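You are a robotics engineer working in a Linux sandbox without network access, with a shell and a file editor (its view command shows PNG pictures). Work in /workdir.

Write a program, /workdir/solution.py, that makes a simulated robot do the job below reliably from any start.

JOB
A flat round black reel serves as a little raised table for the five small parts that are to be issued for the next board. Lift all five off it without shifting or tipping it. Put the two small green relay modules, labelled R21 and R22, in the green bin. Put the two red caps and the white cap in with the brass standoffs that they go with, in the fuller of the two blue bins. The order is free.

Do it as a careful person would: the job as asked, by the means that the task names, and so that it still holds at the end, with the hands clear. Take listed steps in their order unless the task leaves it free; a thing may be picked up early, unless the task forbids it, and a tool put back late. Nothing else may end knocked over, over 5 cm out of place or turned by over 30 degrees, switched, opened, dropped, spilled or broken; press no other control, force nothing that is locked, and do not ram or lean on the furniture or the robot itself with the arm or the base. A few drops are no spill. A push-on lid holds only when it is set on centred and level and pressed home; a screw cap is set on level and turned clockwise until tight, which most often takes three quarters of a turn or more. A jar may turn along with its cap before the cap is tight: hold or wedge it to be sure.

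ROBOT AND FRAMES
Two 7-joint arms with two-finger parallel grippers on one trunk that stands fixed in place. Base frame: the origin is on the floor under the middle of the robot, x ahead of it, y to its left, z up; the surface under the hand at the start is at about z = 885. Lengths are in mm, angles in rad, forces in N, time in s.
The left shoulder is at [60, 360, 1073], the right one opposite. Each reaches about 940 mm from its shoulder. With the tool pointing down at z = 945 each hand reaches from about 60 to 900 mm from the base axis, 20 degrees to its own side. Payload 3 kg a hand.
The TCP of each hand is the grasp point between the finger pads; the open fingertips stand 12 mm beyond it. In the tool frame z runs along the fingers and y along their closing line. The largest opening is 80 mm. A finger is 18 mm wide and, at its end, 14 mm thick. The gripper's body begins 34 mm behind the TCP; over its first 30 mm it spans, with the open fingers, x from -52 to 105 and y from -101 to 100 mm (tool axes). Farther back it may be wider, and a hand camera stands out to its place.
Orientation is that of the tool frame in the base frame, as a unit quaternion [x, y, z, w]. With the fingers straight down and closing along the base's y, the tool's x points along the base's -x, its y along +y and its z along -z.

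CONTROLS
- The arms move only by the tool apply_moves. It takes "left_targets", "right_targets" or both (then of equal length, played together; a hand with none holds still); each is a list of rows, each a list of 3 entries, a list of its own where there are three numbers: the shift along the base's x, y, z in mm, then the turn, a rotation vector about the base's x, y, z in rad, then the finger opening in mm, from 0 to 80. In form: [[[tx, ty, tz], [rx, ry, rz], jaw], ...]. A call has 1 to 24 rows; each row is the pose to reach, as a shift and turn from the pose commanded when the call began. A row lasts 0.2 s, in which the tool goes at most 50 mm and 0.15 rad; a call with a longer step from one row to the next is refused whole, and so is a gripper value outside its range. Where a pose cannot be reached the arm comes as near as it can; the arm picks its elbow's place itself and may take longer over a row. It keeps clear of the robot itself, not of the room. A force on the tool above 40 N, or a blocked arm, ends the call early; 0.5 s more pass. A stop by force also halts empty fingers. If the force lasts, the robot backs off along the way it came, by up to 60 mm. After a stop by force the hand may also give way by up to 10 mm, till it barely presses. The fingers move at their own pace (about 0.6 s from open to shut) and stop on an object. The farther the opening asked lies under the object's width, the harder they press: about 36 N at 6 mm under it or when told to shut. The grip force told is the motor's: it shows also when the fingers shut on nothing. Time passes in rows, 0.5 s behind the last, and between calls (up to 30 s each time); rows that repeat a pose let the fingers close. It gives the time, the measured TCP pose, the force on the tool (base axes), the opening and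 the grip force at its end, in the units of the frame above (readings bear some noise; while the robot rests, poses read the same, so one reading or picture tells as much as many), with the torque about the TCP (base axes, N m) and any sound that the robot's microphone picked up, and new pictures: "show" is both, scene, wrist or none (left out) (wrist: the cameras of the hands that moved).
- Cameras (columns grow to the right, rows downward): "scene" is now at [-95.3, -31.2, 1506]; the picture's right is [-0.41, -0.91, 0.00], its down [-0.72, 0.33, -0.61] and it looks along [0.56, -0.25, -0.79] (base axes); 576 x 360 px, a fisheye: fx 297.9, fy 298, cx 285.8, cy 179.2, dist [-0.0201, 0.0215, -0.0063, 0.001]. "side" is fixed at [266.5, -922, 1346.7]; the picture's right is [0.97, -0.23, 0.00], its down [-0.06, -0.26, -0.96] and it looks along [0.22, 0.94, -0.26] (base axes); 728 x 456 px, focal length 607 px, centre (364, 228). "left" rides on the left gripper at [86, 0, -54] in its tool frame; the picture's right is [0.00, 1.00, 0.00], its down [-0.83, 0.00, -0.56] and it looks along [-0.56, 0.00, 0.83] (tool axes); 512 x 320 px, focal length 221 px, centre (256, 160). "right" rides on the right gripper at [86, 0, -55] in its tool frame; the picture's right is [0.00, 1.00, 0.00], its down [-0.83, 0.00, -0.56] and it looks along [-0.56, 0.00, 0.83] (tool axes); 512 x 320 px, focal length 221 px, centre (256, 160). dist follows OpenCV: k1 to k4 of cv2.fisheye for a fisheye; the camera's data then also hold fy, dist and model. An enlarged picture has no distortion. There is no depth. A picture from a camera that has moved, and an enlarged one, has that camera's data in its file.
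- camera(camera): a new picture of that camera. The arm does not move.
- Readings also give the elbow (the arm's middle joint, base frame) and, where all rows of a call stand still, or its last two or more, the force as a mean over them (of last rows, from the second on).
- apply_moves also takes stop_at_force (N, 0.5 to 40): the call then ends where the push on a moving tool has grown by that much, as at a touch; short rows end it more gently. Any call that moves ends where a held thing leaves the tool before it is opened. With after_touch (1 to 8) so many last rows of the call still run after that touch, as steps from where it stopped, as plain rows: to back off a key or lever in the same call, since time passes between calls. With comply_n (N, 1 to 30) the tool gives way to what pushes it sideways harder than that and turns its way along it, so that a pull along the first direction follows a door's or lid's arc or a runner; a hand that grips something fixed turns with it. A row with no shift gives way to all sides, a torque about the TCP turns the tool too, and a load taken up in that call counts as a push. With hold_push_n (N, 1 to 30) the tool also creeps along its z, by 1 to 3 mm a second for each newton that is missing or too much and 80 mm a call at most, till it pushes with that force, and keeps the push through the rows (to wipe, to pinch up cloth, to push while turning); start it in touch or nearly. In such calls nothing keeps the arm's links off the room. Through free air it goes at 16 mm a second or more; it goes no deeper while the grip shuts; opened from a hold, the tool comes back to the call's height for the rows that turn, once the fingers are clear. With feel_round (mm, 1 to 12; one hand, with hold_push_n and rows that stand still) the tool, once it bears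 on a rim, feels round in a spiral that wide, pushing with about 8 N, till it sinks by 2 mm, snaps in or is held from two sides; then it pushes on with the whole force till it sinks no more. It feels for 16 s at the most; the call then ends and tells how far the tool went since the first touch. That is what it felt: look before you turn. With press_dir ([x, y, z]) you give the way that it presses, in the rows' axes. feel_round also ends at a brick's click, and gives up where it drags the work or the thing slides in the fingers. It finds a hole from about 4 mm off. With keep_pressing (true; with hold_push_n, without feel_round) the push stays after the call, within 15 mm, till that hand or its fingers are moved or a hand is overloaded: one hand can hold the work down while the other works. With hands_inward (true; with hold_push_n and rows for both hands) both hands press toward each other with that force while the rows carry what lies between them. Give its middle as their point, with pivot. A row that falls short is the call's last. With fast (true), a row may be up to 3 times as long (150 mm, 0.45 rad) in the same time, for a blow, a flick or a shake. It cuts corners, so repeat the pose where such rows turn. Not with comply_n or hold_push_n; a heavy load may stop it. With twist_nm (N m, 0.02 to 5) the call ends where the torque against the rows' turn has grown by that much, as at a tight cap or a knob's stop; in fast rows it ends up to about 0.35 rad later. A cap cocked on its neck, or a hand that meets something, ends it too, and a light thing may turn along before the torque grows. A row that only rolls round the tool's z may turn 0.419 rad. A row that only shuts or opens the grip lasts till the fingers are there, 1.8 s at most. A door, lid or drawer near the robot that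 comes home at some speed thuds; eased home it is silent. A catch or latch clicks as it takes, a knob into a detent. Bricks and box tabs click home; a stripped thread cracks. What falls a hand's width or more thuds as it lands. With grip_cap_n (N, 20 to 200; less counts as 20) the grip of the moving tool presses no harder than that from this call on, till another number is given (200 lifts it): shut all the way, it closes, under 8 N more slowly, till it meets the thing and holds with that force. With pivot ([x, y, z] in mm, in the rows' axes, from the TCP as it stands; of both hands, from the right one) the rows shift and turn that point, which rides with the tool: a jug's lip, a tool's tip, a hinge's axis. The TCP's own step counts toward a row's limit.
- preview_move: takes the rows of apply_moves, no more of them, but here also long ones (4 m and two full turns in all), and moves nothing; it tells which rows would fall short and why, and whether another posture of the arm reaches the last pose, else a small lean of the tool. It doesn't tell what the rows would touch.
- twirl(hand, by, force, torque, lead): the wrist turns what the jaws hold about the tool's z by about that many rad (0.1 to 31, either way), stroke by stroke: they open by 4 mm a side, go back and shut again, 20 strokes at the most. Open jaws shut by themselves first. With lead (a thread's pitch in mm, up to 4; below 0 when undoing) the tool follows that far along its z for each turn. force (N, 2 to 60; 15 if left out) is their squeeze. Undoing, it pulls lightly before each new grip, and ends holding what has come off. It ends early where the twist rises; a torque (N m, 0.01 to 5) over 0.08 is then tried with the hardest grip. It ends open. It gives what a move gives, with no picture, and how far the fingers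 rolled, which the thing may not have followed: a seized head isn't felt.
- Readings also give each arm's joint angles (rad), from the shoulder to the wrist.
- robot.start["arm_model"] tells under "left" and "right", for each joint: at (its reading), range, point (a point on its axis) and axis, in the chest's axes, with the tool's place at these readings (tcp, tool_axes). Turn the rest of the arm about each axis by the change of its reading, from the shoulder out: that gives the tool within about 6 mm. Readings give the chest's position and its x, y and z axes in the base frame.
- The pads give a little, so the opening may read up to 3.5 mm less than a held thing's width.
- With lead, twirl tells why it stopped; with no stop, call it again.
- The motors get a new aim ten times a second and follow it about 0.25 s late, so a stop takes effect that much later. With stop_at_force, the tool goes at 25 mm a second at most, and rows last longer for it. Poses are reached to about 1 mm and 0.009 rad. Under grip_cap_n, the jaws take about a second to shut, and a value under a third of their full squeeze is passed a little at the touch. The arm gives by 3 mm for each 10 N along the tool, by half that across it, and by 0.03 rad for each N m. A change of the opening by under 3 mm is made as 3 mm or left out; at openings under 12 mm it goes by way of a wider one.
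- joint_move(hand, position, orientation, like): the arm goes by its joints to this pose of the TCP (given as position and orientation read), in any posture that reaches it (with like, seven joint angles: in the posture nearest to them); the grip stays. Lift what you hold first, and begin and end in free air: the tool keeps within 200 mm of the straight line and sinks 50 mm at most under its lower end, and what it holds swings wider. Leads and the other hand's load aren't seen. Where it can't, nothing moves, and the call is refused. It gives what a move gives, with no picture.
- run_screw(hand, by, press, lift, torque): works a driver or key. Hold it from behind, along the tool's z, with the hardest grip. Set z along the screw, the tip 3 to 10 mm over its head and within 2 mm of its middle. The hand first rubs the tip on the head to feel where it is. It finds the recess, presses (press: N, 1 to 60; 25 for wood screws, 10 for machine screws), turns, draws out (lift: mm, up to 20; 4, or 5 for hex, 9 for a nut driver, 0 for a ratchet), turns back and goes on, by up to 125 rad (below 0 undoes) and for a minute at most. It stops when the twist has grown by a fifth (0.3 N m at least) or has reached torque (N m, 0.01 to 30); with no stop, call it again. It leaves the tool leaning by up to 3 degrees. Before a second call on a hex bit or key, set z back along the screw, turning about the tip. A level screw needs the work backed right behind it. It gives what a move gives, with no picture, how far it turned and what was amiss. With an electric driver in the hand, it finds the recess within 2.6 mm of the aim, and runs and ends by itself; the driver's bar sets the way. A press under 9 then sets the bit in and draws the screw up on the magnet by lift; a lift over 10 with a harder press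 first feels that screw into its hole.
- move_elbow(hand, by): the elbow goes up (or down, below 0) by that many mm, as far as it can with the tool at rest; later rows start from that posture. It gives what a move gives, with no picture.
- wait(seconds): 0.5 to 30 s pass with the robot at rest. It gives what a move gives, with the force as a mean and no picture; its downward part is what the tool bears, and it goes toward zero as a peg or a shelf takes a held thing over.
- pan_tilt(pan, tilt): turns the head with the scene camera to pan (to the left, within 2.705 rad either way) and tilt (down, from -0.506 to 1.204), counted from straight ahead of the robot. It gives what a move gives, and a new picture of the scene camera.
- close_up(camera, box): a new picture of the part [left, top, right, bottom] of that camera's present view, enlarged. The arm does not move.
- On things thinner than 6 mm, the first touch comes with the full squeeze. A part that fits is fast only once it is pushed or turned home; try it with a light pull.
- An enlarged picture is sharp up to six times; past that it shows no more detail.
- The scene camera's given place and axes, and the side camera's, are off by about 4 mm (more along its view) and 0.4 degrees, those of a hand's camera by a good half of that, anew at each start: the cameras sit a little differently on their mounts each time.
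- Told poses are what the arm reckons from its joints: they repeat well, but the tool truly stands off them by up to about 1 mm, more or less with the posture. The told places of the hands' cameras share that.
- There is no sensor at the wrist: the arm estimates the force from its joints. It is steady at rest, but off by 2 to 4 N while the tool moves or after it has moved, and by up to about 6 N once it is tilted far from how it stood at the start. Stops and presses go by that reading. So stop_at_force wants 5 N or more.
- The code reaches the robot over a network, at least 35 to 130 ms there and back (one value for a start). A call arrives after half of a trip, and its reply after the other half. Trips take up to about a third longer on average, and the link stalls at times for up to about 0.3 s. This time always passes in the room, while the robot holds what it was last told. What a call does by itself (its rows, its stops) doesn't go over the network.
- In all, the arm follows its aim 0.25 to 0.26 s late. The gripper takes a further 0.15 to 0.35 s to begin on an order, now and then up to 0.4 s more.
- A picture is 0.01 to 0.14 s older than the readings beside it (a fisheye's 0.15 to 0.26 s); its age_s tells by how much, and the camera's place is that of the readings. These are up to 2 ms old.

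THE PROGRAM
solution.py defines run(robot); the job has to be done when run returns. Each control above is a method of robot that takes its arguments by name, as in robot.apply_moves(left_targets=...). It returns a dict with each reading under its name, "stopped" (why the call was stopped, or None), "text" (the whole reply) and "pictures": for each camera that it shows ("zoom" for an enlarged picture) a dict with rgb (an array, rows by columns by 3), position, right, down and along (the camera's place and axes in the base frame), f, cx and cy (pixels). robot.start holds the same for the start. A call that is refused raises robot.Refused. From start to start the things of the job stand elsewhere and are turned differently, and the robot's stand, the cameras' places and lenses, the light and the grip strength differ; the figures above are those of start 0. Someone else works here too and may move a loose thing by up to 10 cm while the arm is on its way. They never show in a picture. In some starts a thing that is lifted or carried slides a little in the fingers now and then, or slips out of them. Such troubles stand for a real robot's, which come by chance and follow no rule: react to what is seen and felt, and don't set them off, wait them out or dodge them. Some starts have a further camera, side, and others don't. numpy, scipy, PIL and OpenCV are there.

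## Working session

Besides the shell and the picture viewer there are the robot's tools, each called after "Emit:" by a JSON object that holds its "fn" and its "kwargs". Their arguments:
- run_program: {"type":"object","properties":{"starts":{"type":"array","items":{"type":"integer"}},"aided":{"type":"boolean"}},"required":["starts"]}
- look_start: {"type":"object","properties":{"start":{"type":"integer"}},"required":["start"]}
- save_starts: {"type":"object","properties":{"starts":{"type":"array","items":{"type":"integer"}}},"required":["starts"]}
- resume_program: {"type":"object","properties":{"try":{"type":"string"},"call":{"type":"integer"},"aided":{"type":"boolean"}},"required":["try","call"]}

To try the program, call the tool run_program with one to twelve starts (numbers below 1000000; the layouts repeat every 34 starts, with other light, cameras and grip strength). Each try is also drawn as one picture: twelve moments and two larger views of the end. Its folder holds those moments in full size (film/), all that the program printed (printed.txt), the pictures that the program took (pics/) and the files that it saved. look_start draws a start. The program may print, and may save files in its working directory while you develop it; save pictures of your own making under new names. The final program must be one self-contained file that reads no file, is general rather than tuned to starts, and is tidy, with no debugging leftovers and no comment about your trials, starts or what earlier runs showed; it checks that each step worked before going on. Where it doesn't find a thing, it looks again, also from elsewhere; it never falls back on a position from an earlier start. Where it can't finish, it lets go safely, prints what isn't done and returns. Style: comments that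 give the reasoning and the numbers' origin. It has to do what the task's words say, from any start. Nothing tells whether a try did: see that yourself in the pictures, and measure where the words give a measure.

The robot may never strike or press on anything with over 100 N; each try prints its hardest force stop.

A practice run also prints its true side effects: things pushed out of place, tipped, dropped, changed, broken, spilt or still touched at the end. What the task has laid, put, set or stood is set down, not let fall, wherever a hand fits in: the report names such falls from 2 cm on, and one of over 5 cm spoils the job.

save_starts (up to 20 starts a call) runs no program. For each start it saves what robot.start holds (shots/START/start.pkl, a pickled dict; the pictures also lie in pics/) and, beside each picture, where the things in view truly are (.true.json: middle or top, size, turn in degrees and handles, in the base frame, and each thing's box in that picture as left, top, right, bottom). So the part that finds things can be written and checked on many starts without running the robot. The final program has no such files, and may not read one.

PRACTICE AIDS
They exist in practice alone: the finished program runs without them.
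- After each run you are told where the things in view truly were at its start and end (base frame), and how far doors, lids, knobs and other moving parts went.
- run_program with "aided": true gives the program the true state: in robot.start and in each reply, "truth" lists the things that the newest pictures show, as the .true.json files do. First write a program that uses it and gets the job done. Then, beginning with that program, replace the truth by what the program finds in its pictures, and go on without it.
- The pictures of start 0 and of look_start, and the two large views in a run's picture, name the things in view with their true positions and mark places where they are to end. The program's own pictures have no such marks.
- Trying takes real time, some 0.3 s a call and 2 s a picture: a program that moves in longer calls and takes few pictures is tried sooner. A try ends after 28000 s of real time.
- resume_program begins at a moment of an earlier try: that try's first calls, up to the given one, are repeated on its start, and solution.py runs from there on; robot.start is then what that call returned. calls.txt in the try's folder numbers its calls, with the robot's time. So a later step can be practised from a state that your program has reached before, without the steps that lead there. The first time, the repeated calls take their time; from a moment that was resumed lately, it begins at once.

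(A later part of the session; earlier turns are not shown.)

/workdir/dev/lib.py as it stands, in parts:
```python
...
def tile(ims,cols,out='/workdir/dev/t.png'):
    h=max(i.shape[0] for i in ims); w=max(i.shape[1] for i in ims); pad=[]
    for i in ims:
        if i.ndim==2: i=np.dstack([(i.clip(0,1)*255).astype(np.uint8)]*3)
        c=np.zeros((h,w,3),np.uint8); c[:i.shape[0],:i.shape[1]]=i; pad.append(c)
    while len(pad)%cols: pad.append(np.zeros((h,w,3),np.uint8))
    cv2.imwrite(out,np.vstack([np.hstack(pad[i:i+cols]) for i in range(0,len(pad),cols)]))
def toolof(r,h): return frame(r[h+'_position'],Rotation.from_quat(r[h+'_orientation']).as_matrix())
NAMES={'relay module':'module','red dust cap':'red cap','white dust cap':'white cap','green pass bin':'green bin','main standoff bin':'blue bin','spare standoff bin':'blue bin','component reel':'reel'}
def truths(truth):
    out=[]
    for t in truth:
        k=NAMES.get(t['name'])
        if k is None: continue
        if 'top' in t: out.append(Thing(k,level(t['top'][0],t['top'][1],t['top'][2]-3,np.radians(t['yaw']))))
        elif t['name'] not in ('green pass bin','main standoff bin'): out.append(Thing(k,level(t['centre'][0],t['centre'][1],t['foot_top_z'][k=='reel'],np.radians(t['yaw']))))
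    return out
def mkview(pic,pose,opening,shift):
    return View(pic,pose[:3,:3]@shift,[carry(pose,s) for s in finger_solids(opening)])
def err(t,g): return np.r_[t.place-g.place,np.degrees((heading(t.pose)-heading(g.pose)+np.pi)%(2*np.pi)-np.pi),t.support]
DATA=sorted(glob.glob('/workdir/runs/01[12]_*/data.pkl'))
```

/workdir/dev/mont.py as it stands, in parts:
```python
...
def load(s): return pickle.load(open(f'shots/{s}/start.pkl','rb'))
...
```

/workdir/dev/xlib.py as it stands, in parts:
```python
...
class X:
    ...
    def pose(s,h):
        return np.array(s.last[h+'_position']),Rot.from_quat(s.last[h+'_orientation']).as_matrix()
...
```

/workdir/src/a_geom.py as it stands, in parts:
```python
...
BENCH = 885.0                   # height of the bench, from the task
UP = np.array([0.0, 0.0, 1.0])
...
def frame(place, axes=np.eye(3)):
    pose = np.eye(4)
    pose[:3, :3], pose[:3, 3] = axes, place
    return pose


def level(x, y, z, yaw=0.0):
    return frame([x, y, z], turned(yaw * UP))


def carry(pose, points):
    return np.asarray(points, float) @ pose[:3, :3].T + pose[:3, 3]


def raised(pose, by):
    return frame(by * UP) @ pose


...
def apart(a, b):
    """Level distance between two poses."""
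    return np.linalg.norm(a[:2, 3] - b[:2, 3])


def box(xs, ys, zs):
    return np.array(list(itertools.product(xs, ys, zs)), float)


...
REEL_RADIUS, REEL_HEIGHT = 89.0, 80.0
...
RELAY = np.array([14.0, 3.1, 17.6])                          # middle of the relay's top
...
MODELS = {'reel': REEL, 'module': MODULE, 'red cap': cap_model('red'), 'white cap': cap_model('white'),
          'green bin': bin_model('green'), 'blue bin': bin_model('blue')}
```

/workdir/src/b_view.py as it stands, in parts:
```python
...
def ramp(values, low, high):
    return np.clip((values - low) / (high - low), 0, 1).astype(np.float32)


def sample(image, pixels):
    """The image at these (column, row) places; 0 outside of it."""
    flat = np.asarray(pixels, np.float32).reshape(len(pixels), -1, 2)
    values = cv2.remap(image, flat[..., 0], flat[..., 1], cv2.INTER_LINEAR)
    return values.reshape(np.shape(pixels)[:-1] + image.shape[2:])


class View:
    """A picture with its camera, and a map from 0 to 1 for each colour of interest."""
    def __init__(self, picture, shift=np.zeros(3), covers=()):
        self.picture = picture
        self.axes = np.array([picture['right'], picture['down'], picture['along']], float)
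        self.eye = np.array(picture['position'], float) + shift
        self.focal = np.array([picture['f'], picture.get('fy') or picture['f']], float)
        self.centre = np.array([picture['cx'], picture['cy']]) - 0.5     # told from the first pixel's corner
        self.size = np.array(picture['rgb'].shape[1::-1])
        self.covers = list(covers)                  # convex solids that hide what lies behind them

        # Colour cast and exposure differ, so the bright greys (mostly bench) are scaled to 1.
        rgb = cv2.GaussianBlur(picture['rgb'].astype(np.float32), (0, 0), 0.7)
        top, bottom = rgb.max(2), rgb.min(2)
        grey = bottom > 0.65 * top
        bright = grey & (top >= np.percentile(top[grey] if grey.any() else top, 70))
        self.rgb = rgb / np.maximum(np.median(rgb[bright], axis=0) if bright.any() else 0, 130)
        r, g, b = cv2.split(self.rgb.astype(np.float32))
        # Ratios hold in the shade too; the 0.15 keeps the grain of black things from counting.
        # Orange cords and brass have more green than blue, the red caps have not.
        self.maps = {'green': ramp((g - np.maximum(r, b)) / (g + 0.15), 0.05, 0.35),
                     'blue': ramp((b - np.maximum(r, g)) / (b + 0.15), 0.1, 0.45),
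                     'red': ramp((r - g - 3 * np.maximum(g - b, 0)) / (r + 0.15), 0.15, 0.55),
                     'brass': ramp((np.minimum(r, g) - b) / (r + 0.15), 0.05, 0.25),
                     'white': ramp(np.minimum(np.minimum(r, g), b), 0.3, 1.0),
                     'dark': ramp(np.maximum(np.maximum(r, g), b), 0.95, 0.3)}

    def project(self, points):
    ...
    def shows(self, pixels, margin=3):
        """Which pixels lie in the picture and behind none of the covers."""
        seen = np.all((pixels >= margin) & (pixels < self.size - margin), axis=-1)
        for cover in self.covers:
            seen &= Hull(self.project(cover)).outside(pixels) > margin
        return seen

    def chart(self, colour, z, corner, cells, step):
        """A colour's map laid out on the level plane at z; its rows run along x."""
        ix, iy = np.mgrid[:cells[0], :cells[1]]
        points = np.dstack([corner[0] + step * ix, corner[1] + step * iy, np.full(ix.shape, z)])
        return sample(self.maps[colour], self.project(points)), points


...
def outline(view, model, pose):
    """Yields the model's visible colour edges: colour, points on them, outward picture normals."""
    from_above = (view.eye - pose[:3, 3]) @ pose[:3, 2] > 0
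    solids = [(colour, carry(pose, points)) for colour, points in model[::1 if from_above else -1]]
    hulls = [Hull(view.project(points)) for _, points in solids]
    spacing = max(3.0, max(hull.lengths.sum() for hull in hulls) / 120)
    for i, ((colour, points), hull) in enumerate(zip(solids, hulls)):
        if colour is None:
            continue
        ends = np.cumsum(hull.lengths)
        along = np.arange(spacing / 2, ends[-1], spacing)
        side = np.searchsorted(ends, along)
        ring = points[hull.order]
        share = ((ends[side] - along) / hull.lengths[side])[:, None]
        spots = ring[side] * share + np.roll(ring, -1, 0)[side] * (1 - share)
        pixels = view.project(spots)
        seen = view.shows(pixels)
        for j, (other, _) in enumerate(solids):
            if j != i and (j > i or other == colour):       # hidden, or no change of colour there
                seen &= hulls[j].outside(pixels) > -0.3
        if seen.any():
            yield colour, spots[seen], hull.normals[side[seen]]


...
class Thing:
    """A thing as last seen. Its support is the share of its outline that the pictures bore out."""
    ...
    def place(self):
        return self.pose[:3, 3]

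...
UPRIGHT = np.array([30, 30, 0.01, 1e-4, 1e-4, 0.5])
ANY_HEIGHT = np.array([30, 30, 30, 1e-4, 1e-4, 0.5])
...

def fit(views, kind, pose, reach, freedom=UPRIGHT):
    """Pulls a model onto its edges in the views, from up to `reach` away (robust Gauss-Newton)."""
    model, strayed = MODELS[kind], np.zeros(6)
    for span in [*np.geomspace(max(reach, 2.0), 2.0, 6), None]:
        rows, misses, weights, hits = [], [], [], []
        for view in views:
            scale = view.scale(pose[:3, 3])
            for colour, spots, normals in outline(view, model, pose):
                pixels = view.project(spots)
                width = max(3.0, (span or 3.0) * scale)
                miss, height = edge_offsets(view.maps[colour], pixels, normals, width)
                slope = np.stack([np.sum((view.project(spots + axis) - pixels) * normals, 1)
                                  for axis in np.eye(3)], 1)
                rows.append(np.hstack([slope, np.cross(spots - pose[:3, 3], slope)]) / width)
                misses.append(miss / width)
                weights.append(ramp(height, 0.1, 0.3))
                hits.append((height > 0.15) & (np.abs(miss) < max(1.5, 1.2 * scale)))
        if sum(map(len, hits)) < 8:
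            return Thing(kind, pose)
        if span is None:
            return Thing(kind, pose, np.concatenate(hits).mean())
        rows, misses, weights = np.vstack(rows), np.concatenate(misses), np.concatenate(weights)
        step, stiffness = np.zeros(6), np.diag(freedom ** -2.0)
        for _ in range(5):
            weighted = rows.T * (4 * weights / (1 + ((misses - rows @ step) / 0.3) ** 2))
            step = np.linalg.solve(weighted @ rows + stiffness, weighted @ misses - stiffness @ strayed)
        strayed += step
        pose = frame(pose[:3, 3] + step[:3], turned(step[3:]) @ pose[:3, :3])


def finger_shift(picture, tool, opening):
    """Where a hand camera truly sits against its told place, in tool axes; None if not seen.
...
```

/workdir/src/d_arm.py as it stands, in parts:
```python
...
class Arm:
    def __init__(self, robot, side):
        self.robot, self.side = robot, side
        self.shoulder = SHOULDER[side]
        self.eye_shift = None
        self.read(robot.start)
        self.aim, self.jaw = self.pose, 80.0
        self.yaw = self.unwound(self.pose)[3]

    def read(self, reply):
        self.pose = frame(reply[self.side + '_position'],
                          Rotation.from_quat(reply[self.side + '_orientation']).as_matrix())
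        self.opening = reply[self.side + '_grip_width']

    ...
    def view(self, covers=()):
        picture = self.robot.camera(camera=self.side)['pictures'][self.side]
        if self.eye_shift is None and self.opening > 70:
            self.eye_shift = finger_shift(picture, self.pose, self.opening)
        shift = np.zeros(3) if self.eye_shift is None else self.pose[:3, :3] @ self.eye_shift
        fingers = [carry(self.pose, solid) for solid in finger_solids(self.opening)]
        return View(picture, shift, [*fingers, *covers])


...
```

View /workdir/dev/t.png

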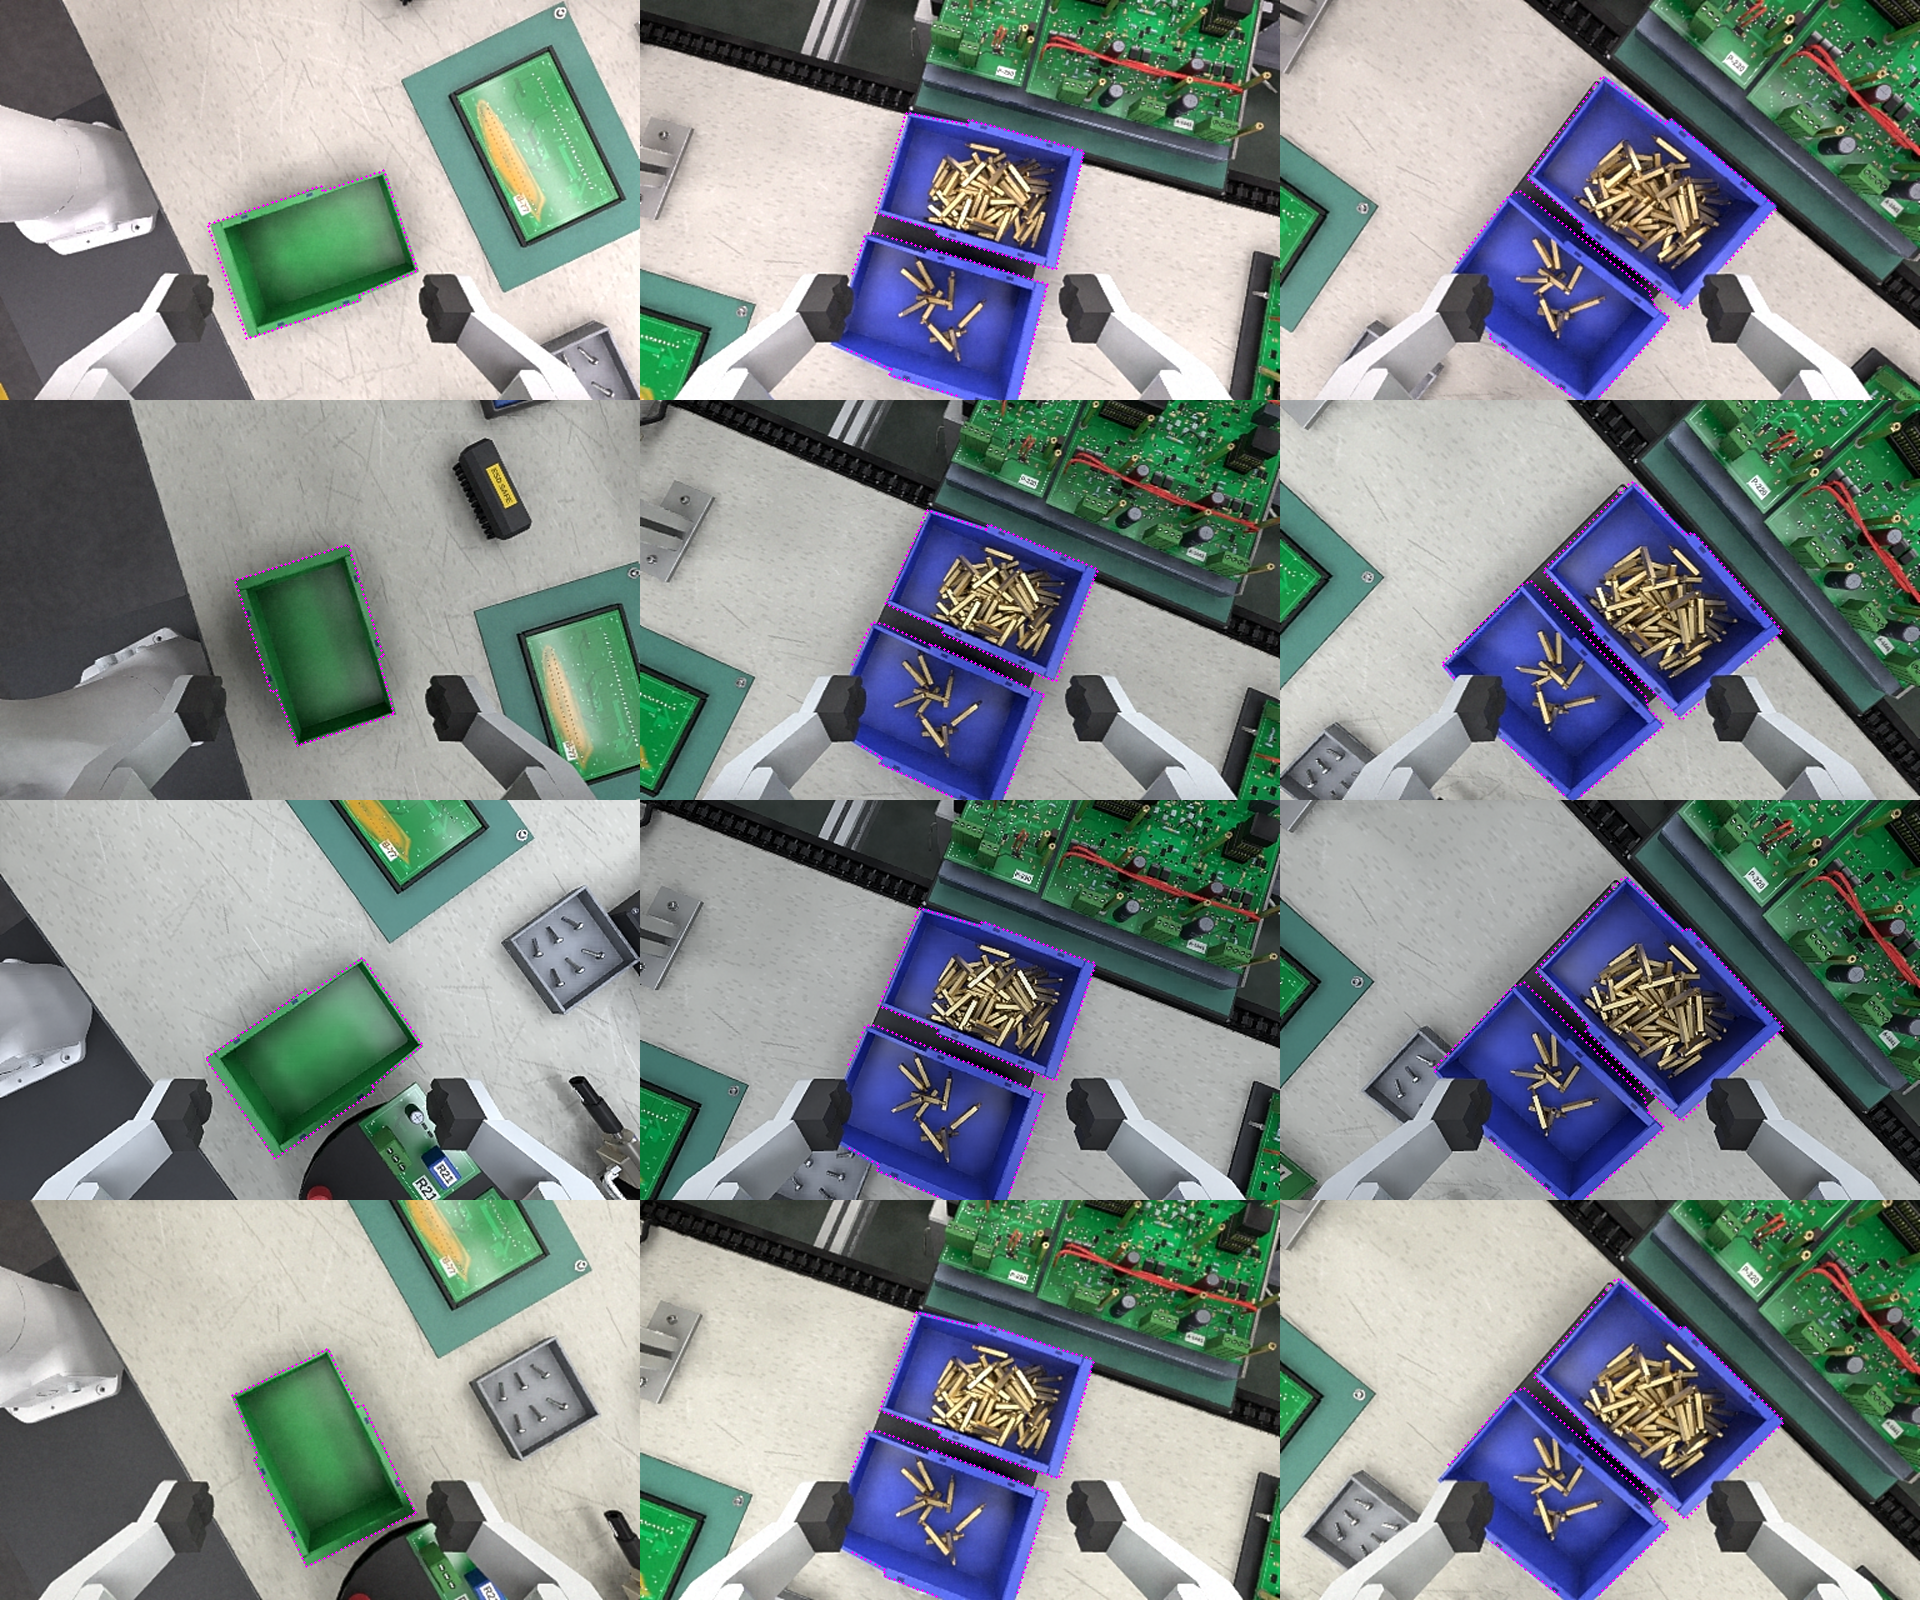

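```bash
cd /workdir; python3 - <<'E'
import re
p='src/b_view.py'; s=open(p).read()
s=s.replace("""        # Ratios hold in the shade too; the 0.15 keeps the grain of black things from counting.""","""        # Ratios hold in the shade too; the 0.3 keeps the grain of black things from counting.""")
s=s.replace("""(g + 0.15), 0.05, 0.35)""","(g + 0.3), 0.04, 0.34)").replace("(b + 0.15), 0.1, 0.45)","(b + 0.3), 0.08, 0.46)").replace("(r + 0.15), 0.15, 0.55)","(r + 0.3), 0.12, 0.52)").replace("(r + 0.15), 0.05, 0.25)","(r + 0.3), 0.05, 0.2)")
s=s.replace('''"""Yields the model's visible colour edges: colour, points on them, outward picture normals."""''','''"""Yields the colour edges that the model shows: colour, points on them, outward picture normals."""''')
s=s.replace("        seen = view.shows(pixels)\n        for j,","        seen = np.ones(len(spots), bool)\n        for j,")
s=s.replace('''def fit(views, kind, pose, reach, freedom=UPRIGHT):
    """Pulls a model onto its edges in the views, from up to `reach` away (robust Gauss-Newton)."""
    model, strayed = MODELS[kind], np.zeros(6)
''','''def fit(views, kind, pose, reach, freedom=UPRIGHT, ground=None):
    """Pulls a model onto its edges in the views, from up to `reach` away (robust Gauss-Newton).

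    Edges in the colour of the ground that the thing lies on don't show, and are left out.
    """
    model = [(None if colour == ground else colour, points) for colour, points in MODELS[kind]]
    strayed = np.zeros(6)
''')
s=s.replace("rows, misses, weights, hits = [], [], [], []","rows, misses, weights, hits, shown = [], [], [], [], []")
s=s.replace('''                weights.append(ramp(height, 0.1, 0.3))
                hits.append((height > 0.15) & (np.abs(miss) < max(1.5, 1.2 * scale)))
        if sum(map(len, hits)) < 8:
            return Thing(kind, pose)
        if span is None:
            return Thing(kind, pose, np.concatenate(hits).mean())
''','''                shown.append(view.shows(pixels))
                weights.append(shown[-1] * ramp(height, 0.1, 0.3))
                hits.append(shown[-1] & (height > 0.15) & (np.abs(miss) < max(1.5, 1.2 * scale)))
        if sum(map(np.sum, shown)) < 8:
            return Thing(kind, pose)
        if span is None:                            # a glimpse of under 40 % can't bear a thing out in full
            shown = np.concatenate(shown)
            return Thing(kind, pose, np.concatenate(hits).sum() / max(shown.sum(), 0.4 * len(shown)))
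''')
s=s.replace('''    def chart(self, colour, z, corner, cells, step):
        """A colour's map laid out on the level plane at z; its rows run along x."""
        ix, iy = np.mgrid[:cells[0], :cells[1]]
        points = np.dstack([corner[0] + step * ix, corner[1] + step * iy, np.full(ix.shape, z)])
        return sample(self.maps[colour], self.project(points)), points
''','''    def colour_at(self, colour, points):
        return sample(self.maps[colour], self.project(points))
''')
open(p,'w').write(s)
p='src/d_arm.py'; s=open(p).read()
s=s.replace("self.eye_shift = None\n","self.eye_shifts = []\n")
s=s.replace('''        if self.eye_shift is None and self.opening > 70:
            self.eye_shift = finger_shift(picture, self.pose, self.opening)
        shift = np.zeros(3) if self.eye_shift is None else self.pose[:3, :3] @ self.eye_shift
''','''        if len(self.eye_shifts) < 3 and self.opening > 75:
            shift = finger_shift(picture, self.pose, self.opening)
            self.eye_shifts += [] if shift is None else [shift]
        shift = self.pose[:3, :3] @ np.median(self.eye_shifts or [np.zeros(3)], axis=0)
''')
open(p,'w').write(s)
E
cat > src/c_find.py <<'E'


# ---------------------------------------------------------------- finding things

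def patches(view, colour, middle, extent, shape, limit, least=0.2):
    """Poses where a level patch of this colour stands out from its surroundings, clearest first.

    The search covers `extent` to each side of `middle`, at that height. The patch's shape is a
    rectangle of half sides a and b, grown by a radius.
    """
    a, b, radius = shape
    step = np.clip((b + radius) / 8, 1.5, 4)
    band = 3 * step
    ticks = np.arange(-extent - a - radius - 2 * band, extent + a + radius + 2 * band, step)
    points = middle + np.dstack([*np.meshgrid(ticks, ticks, indexing='ij'), np.zeros((len(ticks),) * 2)])
    chart = view.colour_at(colour, points)
    half = int((np.hypot(a, b) + radius + 2 * band) / step) + 1
    x, y = step * np.mgrid[-half:half + 1, -half:half + 1]
    yaws = np.arange(0, np.pi, np.pi / 18) if a else np.zeros(1)
    scores = []
    for c, s in zip(np.cos(yaws), np.sin(yaws)):
        out = np.hypot(np.maximum(abs(c * x + s * y) - a, 0), np.maximum(abs(c * y - s * x) - b, 0)) - radius
        inside, around = out <= 0, (out > band) & (out <= 2 * band)
        scores.append(cv2.filter2D(chart, -1, inside / inside.sum() - around / around.sum()))
    score, turn = np.max(scores, 0), np.argmax(scores, 0)
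    score[np.abs(points - middle).max(2) > extent] = 0
    poses = []
    while len(poses) < limit and score.max() > least:
        at = np.unravel_index(score.argmax(), score.shape)
        poses.append(level(*points[at], yaws[turn[at]]))
        score[np.linalg.norm(points - points[at], axis=2) < 1.6 * (b + radius)] = 0
    return poses


# Colour, patch, the patch's height over the thing's origin and that origin's over the bench.
# The blue bins stand on a low plinth; their height and the reel's are measured afterwards.
FIXTURES = {'reel': ('dark', (0, 0, 84), 0, REEL_HEIGHT),
            'green bin': ('green', (70, 42, 8), 30, 0),
            'blue bin': ('blue', (70, 42, 8), 35, 28)}


def guess_fixtures(view, kind, middle, extent, limit):
    colour, shape, above, height = FIXTURES[kind]
    found = patches(view, colour, np.array([*middle[:2], BENCH + height + above]), extent, shape, limit)
    return [raised(pose, -above) for pose in found]


def distinct(things, gap):
    """The best supported of those things that are at least `gap` apart."""
    kept = []
    for thing in sorted(things, key=lambda t: -t.support):
        if all(apart(thing.pose, other.pose) > gap for other in kept):
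            kept.append(thing)
    return kept


def find_fixtures(views, kind, middle, extent):
    """The reel or the bins near `middle`. With two views their height is measured too."""
    freedom = ANY_HEIGHT if len(views) > 1 else UPRIGHT
    found = [fit(views, kind, guess @ level(0, 0, 0, turn), 16, freedom)
             for guess in guess_fixtures(views[0], kind, middle, extent, 3)
             for turn in ((0,) if kind == 'reel' else (0, np.pi))]
    found = [fit(views, kind, thing.pose, 6, freedom) for thing in distinct(found, 90)]
    return [thing for thing in found if thing.support > 0.55]


def find_parts(views, kind, middle, extent, ground=None):
    """The parts of a kind that stand upright at the height of `middle`, within `extent` of it."""
    found = []
    if kind == 'module':
        for seed in patches(views[0], 'blue', middle + 13 * UP, extent + 15, (0, 0, 9), 4, 0.15):
            for yaw in np.arange(12) * np.pi / 6:
                guess = seed @ level(0, 0, -13, yaw) @ frame(-RELAY * [1, 1, 0])
                found.append(fit(views, kind, guess, 9, ground=ground))
        return [part for part in distinct(found, 45) if part.support > 0.5]
    for seed in patches(views[0], kind.split()[0], middle + 9 * UP, extent, (0, 0, 8), 8):
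        found.append(fit(views, kind, raised(seed, -9), 5))
    return [part for part in distinct(found, 15) if part.support > 0.6]


def brass_share(view, container):
    """The share of a bin's floor that brass covers."""
    floor = box(np.arange(-70, 71, 2), np.arange(-42, 43, 2), (15,))
    return view.colour_at('brass', carry(container.pose, floor)).mean()
E
cat > dev/t5.py <<'E'
from lib import *
import time
def near(t,T): return min([g for g in T if g.kind==t.kind],key=lambda g:apart(g.pose,t.pose))
for f in DATA:
    d=pickle.load(open(f,'rb')); T=truths(d['scene']['truth']); reel=[t for t in T if t.kind=='reel'][0]
    T+=[Thing('blue bin',level(reel.place[0]+371,reel.place[1]-10,913,-np.pi/2))]
    sh=np.mean([finger_shift(p,pose,o) for tag,side,pose,o,p,tr in d['views'][:3]],0)
    VV={k:[mkview(p,pose,o,sh) for tag,side,pose,o,p,tr in d['views'] if tag==k] for k in ('reel','green','blue')}
    S=View(d['scene']['pictures']['scene']); print(f[-22:]); t0=time.time()
    for kind,vs in (('reel',VV['reel'][:2]),('green bin',VV['green'][:1]),('blue bin',VV['blue'][:2])):
        G=guess_fixtures(S,kind,[600,0],550,3); print('  scene',kind,[(g[:2,3]-near(Thing(kind,g),T).place[:2]).round().tolist() for g in G])
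        for t in find_fixtures(vs,kind,G[0][:3,3],150): print('      ',err(t,near(t,T)),round(float(brass_share(vs[0],t)),2))
    for kind in ('module','red cap','white cap'):
        for t in find_parts(VV['reel'][:1],kind,reel.place,95): print('      ',kind,err(t,near(t,T)))
    print(time.time()-t0)
E
cd dev; python3 t5.py
```

```text
s/011_start10/data.pkl
  scene reel [[-48.0, 0.0], [-280.0, 300.0], [-256.0, -64.0]]
       [-0.51 -0.24 -0.65 89.88  0.87] 0.0
  scene green bin [[-10.0, -2.0], [158.0, -50.0], [630.0, -354.0]]
       [ 0.82  1.16 -0.    0.45  0.86] 0.0
  scene blue bin [[31.0, -4.0], [-49.0, 0.0], [35.0, -8.0]]
       [ 1.6   0.58 -0.28 -0.46  0.87] 0.03
       [0.3  0.92 3.85 0.54 0.75] 0.33
       module [-0.69 -0.35 -0.    0.37  0.9 ]
       module [-0.5  -0.01 -0.   -0.24  0.88]
       red cap [-1.08 -0.33  0.   93.69  1.  ]
       red cap [-1.15  0.22  0.   83.45  1.  ]
       white cap [-1.32 -0.13 -0.   90.11  1.  ]
2.016624927520752
s/012_start39/data.pkl
  scene reel [[2.0, 8.0], [-246.0, 12.0], [-250.0, 292.0]]
       [ 0.36  1.55 -0.53 89.22  0.88] 0.0
  scene green bin [[5.0, 12.0], [225.0, 0.0], [701.0, -296.0]]
       [ 0.44  0.1  -0.    0.24  0.91] 0.0
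  scene blue bin [[49.0, 4.0], [-31.0, 8.0], [53.0, 4.0]]
       [ 0.86 -0.1   0.55 -0.23  0.89] 0.03
       [-0.74  0.7   2.17  0.59  0.67] 0.32
       module [0.02 1.01 0.   0.48 0.88]
       module [ 0.16  1.65 -0.   -0.11  0.84]
       red cap [-0.01  1.31  0.   94.28  1.  ]
       red cap [-0.52  1.59  0.   84.08  1.  ]
       white cap [-0.27  1.28 -0.   93.89  1.  ]
1.9142744541168213
s/012_start41/data.pkl
  scene reel [[-74.0, 404.0], [-246.0, 192.0], [-246.0, -92.0]]
  scene green bin [[1.0, 12.0], [237.0, -136.0], [425.0, -908.0]]
       [-0.27  0.31 -0.   -0.13  0.78] 0.0
  scene blue bin [[49.0, 4.0], [-31.0, 8.0], [53.0, 8.0]]
       [ 1.14  0.82  0.26 -0.35  0.9 ] 0.03
       [-0.54  0.43  2.25  0.35  0.8 ] 0.35
       module [ 0.28 -0.85 -0.    0.23  0.9 ]
       module [ 0.27 -0.26 -0.   -0.26  0.9 ]
       red cap [-0.41 -0.62  0.   94.33  1.  ]
       red cap [-0.27 -0.18  0.   83.58  1.  ]
       white cap [-0.53 -0.36 -0.   90.87  1.  ]
1.7479701042175293
s/012_start48/data.pkl
  scene reel [[-244.0, 256.0], [-244.0, -160.0], [516.0, 116.0]]
  scene green bin [[-2.0, 4.0], [194.0, 156.0], [390.0, -636.0]]
       [ 0.16  0.2  -0.    0.68  0.8 ] 0.0
  scene blue bin [[39.0, -4.0], [-41.0, 0.0], [51.0, -8.0]]
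       [ 0.98  0.39  0.08 -0.11  0.85] 0.03
       [-0.53  0.81  1.51  0.55  0.81] 0.31
       module [ 0.23 -0.29 -0.    0.17  0.87]
       module [-0.12 -0.56  0.   -0.17  0.79]
       red cap [-0.37 -0.66 -0.   91.66  1.  ]
       red cap [-0.48 -0.59 -0.   86.65  1.  ]
       white cap [-0.61 -0.46 -0.   81.83  1.  ]
2.0596725940704346
s/012_start53/data.pkl
  scene reel [[-250.0, 242.0], [-254.0, -30.0], [-14.0, 6.0]]
  scene green bin [[-9.0, 4.0], [207.0, 132.0], [407.0, -612.0]]
       [-0.19  0.2  -0.    0.43  0.96] 0.0
  scene blue bin [[-15.0, -26.0], [29.0, 2.0], [-43.0, 38.0]]
       [ 0.9  -0.07  0.46 -0.08  0.9 ] 0.03
       [-0.57  0.77  2.07  0.77  0.78] 0.33
       module [ 0.75  0.44  0.   -0.22  0.86]
       module [ 0.28 -0.19  0.    0.47  0.84]
       red cap [-0.17  0.08  0.   84.84  1.  ]
       red cap [ 0.16 -0.19  0.   94.57  1.  ]
       white cap [-0.11 -0.22 -0.   89.39  1.  ]
2.8520078659057617
s/012_start57/data.pkl
  scene reel [[2.0, -4.0], [-266.0, -176.0], [-266.0, 264.0]]
       [ 0.45  0.28 -0.41 91.44  0.91] 0.0
  scene green bin [[5.0, -9.0], [273.0, 71.0], [473.0, -709.0]]
       [0.79 0.33 0.   0.44 0.94] 0.0
  scene blue bin [[41.0, -12.0], [-39.0, -8.0], [49.0, -16.0]]
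       [ 3.45 -0.49 -0.28 -0.47  0.92] 0.03
       [ 1.7  -0.18  3.91  0.28  0.74] 0.3
       module [ 0.58 -0.15  0.    0.08  0.89]
       module [ 0.51  0.66  0.   -0.7   0.88]
       red cap [-0.42  0.79  0.   82.42  1.  ]
       red cap [-0.33 -0.01  0.   96.22  1.  ]
       white cap [-0.75  0.38 -0.   93.87  1.  ]
2.104858875274658
```

```bash
cd /workdir/dev; cat > t6.py <<'E'
from lib import *
ims=[]
for f in DATA[2:5]:
    d=pickle.load(open(f,'rb')); S=View(d['scene']['pictures']['scene'])
    ims+=[S.picture['rgb'][...,::-1],S.maps['dark']]
tile(ims,2)
E
python3 t6.py
```

```text
(no output)
```

View /workdir/dev/t.png

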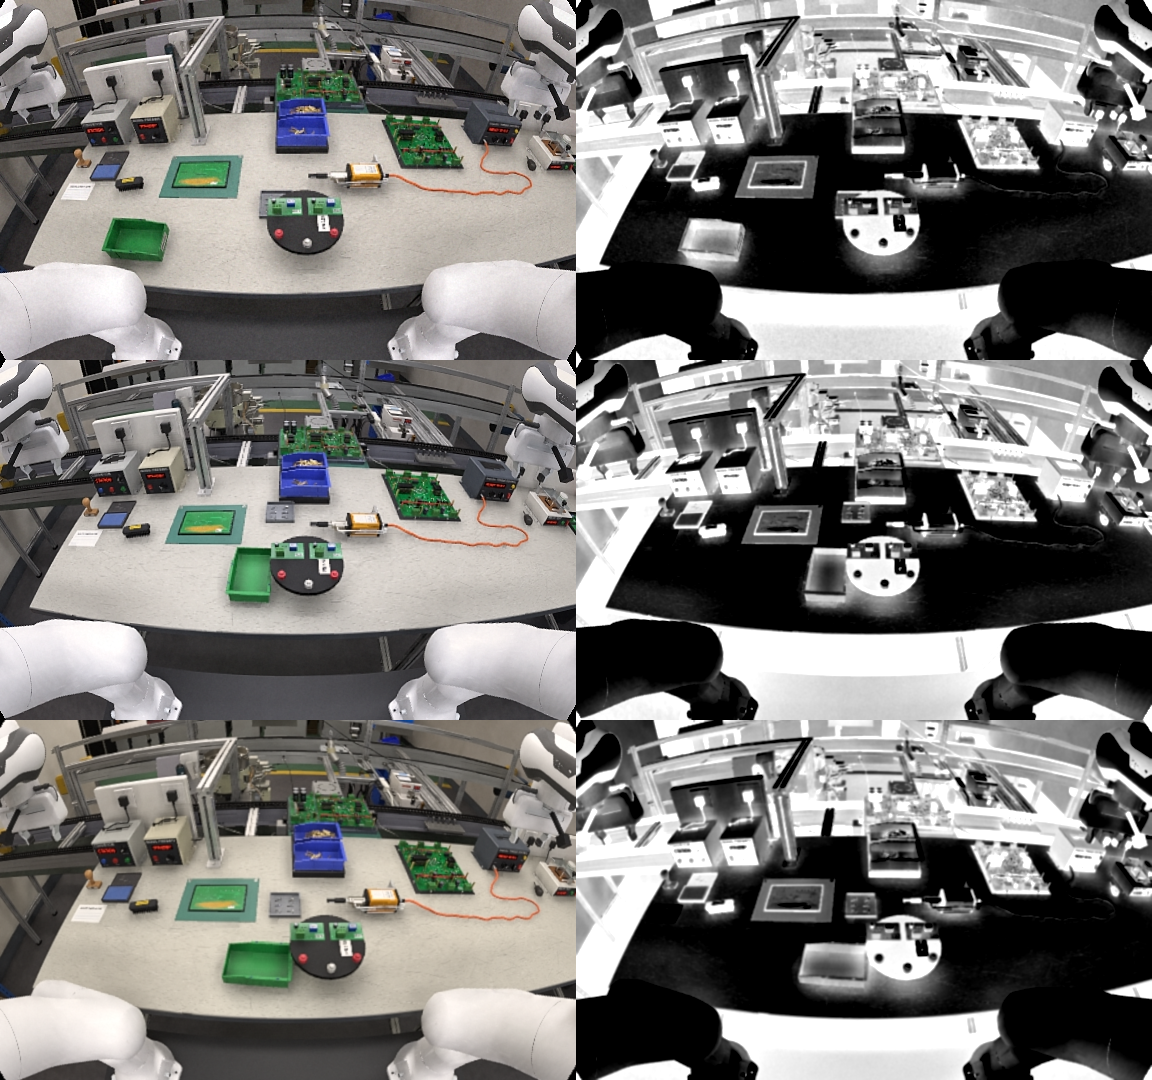

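```bash
cd /workdir; python3 - <<'E'
p='src/c_find.py'; s=open(p).read()
a=s.index('def guess_fixtures'); b=s.index('def distinct')
s=s[:a]+s[b:]
a=s.index('def find_fixtures'); b=s.index('def find_parts')
s=s[:a]+'''def find_fixtures(views, kind, middle, extent, least=0.55):
    """The reel or the bins near `middle`, best first. With two views their height is measured too."""
    colour, shape, above, height = FIXTURES[kind]
    freedom = ANY_HEIGHT if len(views) > 1 else UPRIGHT
    guesses = patches(views[0], colour, np.array([*middle[:2], BENCH + height + above]), extent, shape,
                      limit=3 + int(extent / 70))
    found = [fit(views, kind, guess @ level(0, 0, -above, turn), 25, freedom)
             for guess in guesses for turn in ((0,) if kind == 'reel' else (0, np.pi))]
    found = [fit(views, kind, thing.pose, 8, freedom) for thing in distinct(found, 90)]
    return [thing for thing in distinct(found, 90) if thing.support > least]


'''+s[b:]
open(p,'w').write(s)
E
cd dev; cat > t7.py <<'E'
from lib import *
items=[]
for f in DATA:
    d=pickle.load(open(f,'rb')); items.append((f[-16:-9],d['scene']['pictures']['scene'],truths(d['scene']['truth'])))
for s in range(34):
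    st=pickle.load(open(f'/workdir/shots/{s}/start.pkl','rb')); items.append((s,st['pictures']['scene'],truths(json.load(open(f'/workdir/shots/{s}/pics/000_scene.true.json'))['things'])))
for n,p,T in items:
    S=View(p); out=[]
    for kind in ('reel','green bin','blue bin'):
        G=[g for g in T if g.kind==kind]
        if not G: out.append('-'); continue
        F=find_fixtures([S],kind,[600,0],550,0.3)
        out.append(' '.join(f'{min(apart(t.pose,g.pose) for g in G):.0f}/{t.support:.2f}' for t in F[:3]))
    print(n,'|',' | '.join(f'{o:28s}' for o in out))
E
python3 t7.py
```

```text
start10 | 6/0.83 641/0.48 307/0.43     | 6/0.89 837/0.67 767/0.58     | 130/0.72 16/0.60 448/0.46   
start39 | 9/0.89 673/0.43 442/0.40     | 10/0.99 839/0.70 808/0.66    | 111/0.71 11/0.62 479/0.43   
start41 | 6/0.75 499/0.43 669/0.37     | 6/0.92 912/0.57 880/0.56     | 112/0.73 10/0.56            
start48 | 670/0.49 494/0.48 553/0.38   | 5/0.90 691/0.66 265/0.57     | 115/0.70 4/0.58             
start53 | 10/0.80 436/0.39 543/0.38    | 8/0.81 870/0.72 790/0.58     | 19/0.62 114/0.51 450/0.33   
start57 | 11/0.86 651/0.50 567/0.49    | 13/0.92 800/0.69 839/0.58    | 113/0.71 11/0.59            
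0 | 5/0.79 639/0.45 486/0.43     | 7/0.85 734/0.60 780/0.55     | -                           
1 | 12/0.84 436/0.47 655/0.45    | 12/0.74 700/0.64 688/0.61    | -                           
2 | 545/0.45 438/0.43 650/0.40   | 3/0.75 861/0.59 896/0.58     | 9/0.72 14/0.59              
3 | 3/0.79 661/0.49 494/0.43     | 3/0.91 302/0.64 832/0.62     | 119/0.72 4/0.60             
4 | 2/0.86 607/0.56 552/0.38     | 2/0.86 873/0.66 292/0.60     | 119/0.74 4/0.58             
5 | 2/0.82 555/0.73 558/0.67     | 3/0.96 896/0.71 240/0.54     | 116/0.70 6/0.58             
6 | 8/0.86 746/0.47 555/0.45     | 8/0.98 717/0.66 656/0.57     | 115/0.72 10/0.60            
7 | 4/0.79 480/0.44 869/0.41     | 6/0.85 956/0.70 250/0.49     | 125/0.73 12/0.58            
8 | 0/0.85 485/0.48 553/0.45     | 1/0.97 907/0.64 926/0.51     | 122/0.71 6/0.60 468/0.41    
9 | 6/0.83 564/0.50 648/0.49     | 8/0.97 889/0.60 894/0.59     | 123/0.72 9/0.57             
10 | 6/0.86 598/0.57 760/0.56     | 6/0.97 925/0.68 770/0.56     | 131/0.72 14/0.62            
11 | 4/0.84 557/0.51 490/0.46     | 3/1.00 731/0.73 273/0.60     | 119/0.58 481/0.53 46/0.37   
12 | 8/0.86 652/0.55 462/0.42     | 11/0.83 808/0.69 836/0.68    | -                           
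13 | 6/0.89 858/0.57 543/0.53     | 4/0.98 703/0.61 166/0.56     | 128/0.72 13/0.62            
14 | 6/0.80 803/0.66 675/0.47     | 7/0.97 787/0.62 702/0.62     | 106/0.72 19/0.58            
15 | 392/0.48 488/0.41 633/0.40   | 9/0.99 956/0.77 785/0.64     | 16/0.60 107/0.55            
16 | 10/0.72 502/0.42 333/0.39    | 8/0.92 735/0.61 227/0.60     | 106/0.73 17/0.59            
17 | 8/0.85 224/0.49 653/0.42     | 9/0.97 824/0.63 689/0.58     | 130/0.71 22/0.59            
18 | 8/0.90 460/0.43 561/0.41     | 9/1.00 820/0.64 719/0.63     | 114/0.70 11/0.60 494/0.38   
19 | 6/0.73 669/0.42 571/0.41     | 7/0.93 279/0.64 781/0.61     | 108/0.69 18/0.61            
20 | 445/0.44 550/0.42 653/0.42   | 1/1.00 1007/0.66 939/0.61    | 122/0.70 6/0.62             
21 | 718/0.63 448/0.55 714/0.38   | 732/0.84 3/0.77 769/0.70     | 128/0.70 15/0.54            
22 | 2/0.82 651/0.42 448/0.42     | 3/1.00 767/0.71 799/0.53     | 121/0.71 8/0.61             
23 | 3/0.85 646/0.50 654/0.45     | 1/0.94 784/0.69 800/0.55     | -                           
24 | 9/0.89 547/0.45 663/0.41     | 8/0.81 803/0.72 129/0.67     | -                           
25 | 3/0.82 656/0.46 545/0.45     | 6/0.81 752/0.56 824/0.55     | 122/0.72 7/0.62             
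26 | 10/0.83 535/0.49 656/0.44    | 9/0.79 874/0.62 809/0.58     | 131/0.71 18/0.59            
27 | 5/0.85 667/0.43 316/0.39     | 8/1.00 826/0.63 186/0.62     | 122/0.78 7/0.60             
28 | 8/0.85 631/0.65 663/0.57     | 10/0.91 934/0.72 1037/0.64   | 108/0.69 15/0.60            
29 | 3/0.83 487/0.47 808/0.42     | 3/0.98 737/0.63 716/0.58     | 123/0.71 6/0.64             
30 | 1/0.84 653/0.49 315/0.47     | 2/0.88 859/0.68 862/0.57     | 119/0.72 3/0.59             
31 | 7/0.81 560/0.62 613/0.59     | 3/0.95 205/0.52 892/0.50     | 107/0.70 39/0.56 138/0.42   
32 | 12/0.82 437/0.46 614/0.44    | 717/0.69 12/0.63 760/0.57    | -                           
33 | 7/0.83 591/0.52 480/0.46     | 7/0.96 882/0.63 854/0.61     | 15/0.62 111/0.53            
```

```bash
cd /workdir; python3 - <<'E'
p='src/b_view.py'; s=open(p).read()
s=s.replace("'dark': ramp(np.maximum(np.maximum(r, g), b), 0.95, 0.3)}","'dark': ramp(np.minimum(np.minimum(r, g), b), 0.85, 0.3)}")
open(p,'w').write(s)
p='src/c_find.py'; s=open(p).read()
s=s.replace('''    """Poses where a level patch of this colour stands out from its surroundings, clearest first.
''','''    """Where a level patch of this colour stands out from its surroundings: (pose, by how much).
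''').replace("poses.append(level(*points[at], yaws[turn[at]]))","poses.append((level(*points[at], yaws[turn[at]]), score[at]))")
s=s.replace("for guess in guesses for turn","for guess, _ in guesses for turn").replace("for seed in patches","for seed, _ in patches")
open(p,'w').write(s)
E
cd dev; cat > t8.py <<'E'
from lib import *
items=[]
for f in DATA:
    d=pickle.load(open(f,'rb')); items.append((f[-16:-9],d['scene']['pictures']['scene'],truths(d['scene']['truth'])))
for s in range(34):
    st=pickle.load(open(f'/workdir/shots/{s}/start.pkl','rb')); items.append((s,st['pictures']['scene'],truths(json.load(open(f'/workdir/shots/{s}/pics/000_scene.true.json'))['things'])))
for n,p,T in items:
    S=View(p); out=[]
    for kind in ('reel','green bin'):
        G=[g for g in T if g.kind==kind]
        colour, shape, above, height = FIXTURES[kind]
        P=patches(S,colour,np.array([550,0,885+height+above]),550,shape,8)
        F=[]
        for g,sc in P:
            t=max((fit([S],kind,g@level(0,0,-above,tu),25) for tu in (0,np.pi)),key=lambda t:t.support); t=fit([S],kind,t.pose,8); F.append((t.support*sc,t,sc))
        F.sort(key=lambda x:-x[0])
        out.append(' '.join(f'{min(apart(t.pose,g.pose) for g in G):.0f}/{t.support:.2f}*{sc:.2f}' for _,t,sc in F[:2]))
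    print(n,'|',' | '.join(f'{o:28s}' for o in out))
E
python3 t8.py
```

```text
start10 | 6/0.86*0.58 314/0.37*0.55    | 6/0.90*0.72 149/0.51*0.53   
start39 | 9/0.85*0.68 335/0.39*0.54    | 10/0.99*0.78 209/0.52*0.56  
start41 | 6/0.85*0.63 412/0.43*0.79    | 6/0.92*0.81 289/0.49*0.61   
start48 | 325/0.36*0.55 326/0.33*0.55  | 5/0.90*0.67 264/0.54*0.59   
start53 | 10/0.77*0.56 330/0.44*0.51   | 8/0.81*0.76 870/0.72*0.36   
start57 | 11/0.86*0.71 315/0.39*0.57   | 13/0.92*0.77 267/0.52*0.66  
0 | 5/0.77*0.53 312/0.38*0.52    | 7/0.85*0.77 250/0.41*0.56   
1 | 12/0.89*0.64 606/0.52*0.38   | 12/0.74*0.69 150/0.53*0.50  
2 | 4/0.79*0.54 318/0.37*0.57    | 3/0.75*0.75 244/0.43*0.49   
3 | 3/0.84*0.62 325/0.37*0.56    | 3/0.91*0.79 302/0.64*0.61   
4 | 2/0.89*0.65 324/0.33*0.55    | 2/0.86*0.72 292/0.60*0.58   
5 | 2/0.86*0.57 558/0.67*0.46    | 3/0.96*0.73 203/0.51*0.56   
6 | 8/0.88*0.59 325/0.39*0.53    | 8/0.98*0.68 215/0.55*0.58   
7 | 4/0.83*0.54 411/0.30*0.76    | 6/0.85*0.77 250/0.49*0.47   
8 | 0/0.86*0.67 324/0.43*0.55    | 1/0.97*0.74 852/0.59*0.38   
9 | 6/0.85*0.60 315/0.39*0.56    | 8/0.97*0.77 8/0.97*0.28     
10 | 6/0.86*0.56 600/0.61*0.42    | 6/0.97*0.68 150/0.52*0.53   
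11 | 4/0.85*0.60 318/0.44*0.63    | 3/1.00*0.73 902/0.73*0.44   
12 | 8/0.91*0.69 305/0.40*0.51    | 11/0.83*0.73 808/0.69*0.33  
13 | 6/0.89*0.66 317/0.39*0.55    | 4/0.98*0.71 130/0.53*0.57   
14 | 335/0.40*0.49 331/0.36*0.54  | 7/0.97*0.67 269/0.56*0.58   
15 | 7/0.86*0.60 322/0.53*0.52    | 9/0.99*0.77 956/0.77*0.44   
16 | 10/0.82*0.63 624/0.55*0.39   | 8/0.92*0.70 227/0.59*0.53   
17 | 8/0.86*0.63 223/0.45*0.70    | 9/0.97*0.76 302/0.51*0.54   
18 | 8/0.89*0.69 333/0.41*0.55    | 9/1.00*0.61 123/0.52*0.53   
19 | 6/0.74*0.52 337/0.39*0.57    | 7/0.93*0.77 279/0.64*0.52   
20 | 1/0.86*0.58 608/0.57*0.39    | 1/1.00*0.76 284/0.54*0.54   
21 | 3/0.80*0.51 448/0.50*0.64    | 3/0.77*0.81 732/0.84*0.36   
22 | 2/0.84*0.60 237/0.41*0.62    | 3/1.00*0.64 174/0.46*0.55   
23 | 2/0.87*0.65 645/0.53*0.42    | 1/0.94*0.79 261/0.50*0.58   
24 | 9/0.88*0.66 315/0.41*0.56    | 8/0.81*0.70 129/0.67*0.52   
25 | 3/0.83*0.52 319/0.41*0.56    | 6/0.81*0.67 239/0.54*0.49   
26 | 10/0.88*0.61 349/0.36*0.77   | 9/0.79*0.69 182/0.53*0.55   
27 | 5/0.89*0.66 324/0.39*0.67    | 8/1.00*0.65 186/0.62*0.56   
28 | 8/0.87*0.59 631/0.62*0.47    | 10/0.91*0.74 10/0.93*0.31   
29 | 3/0.86*0.59 322/0.37*0.54    | 3/0.98*0.76 218/0.54*0.51   
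30 | 1/0.86*0.58 319/0.37*0.56    | 2/0.88*0.72 196/0.54*0.55   
31 | 7/0.86*0.58 561/0.48*0.50    | 3/0.95*0.71 205/0.52*0.53   
32 | 12/0.85*0.62 309/0.45*0.56   | 12/0.63*0.72 210/0.44*0.60  
33 | 7/0.84*0.65 593/0.52*0.52    | 7/0.96*0.75 1012/0.69*0.39  
```

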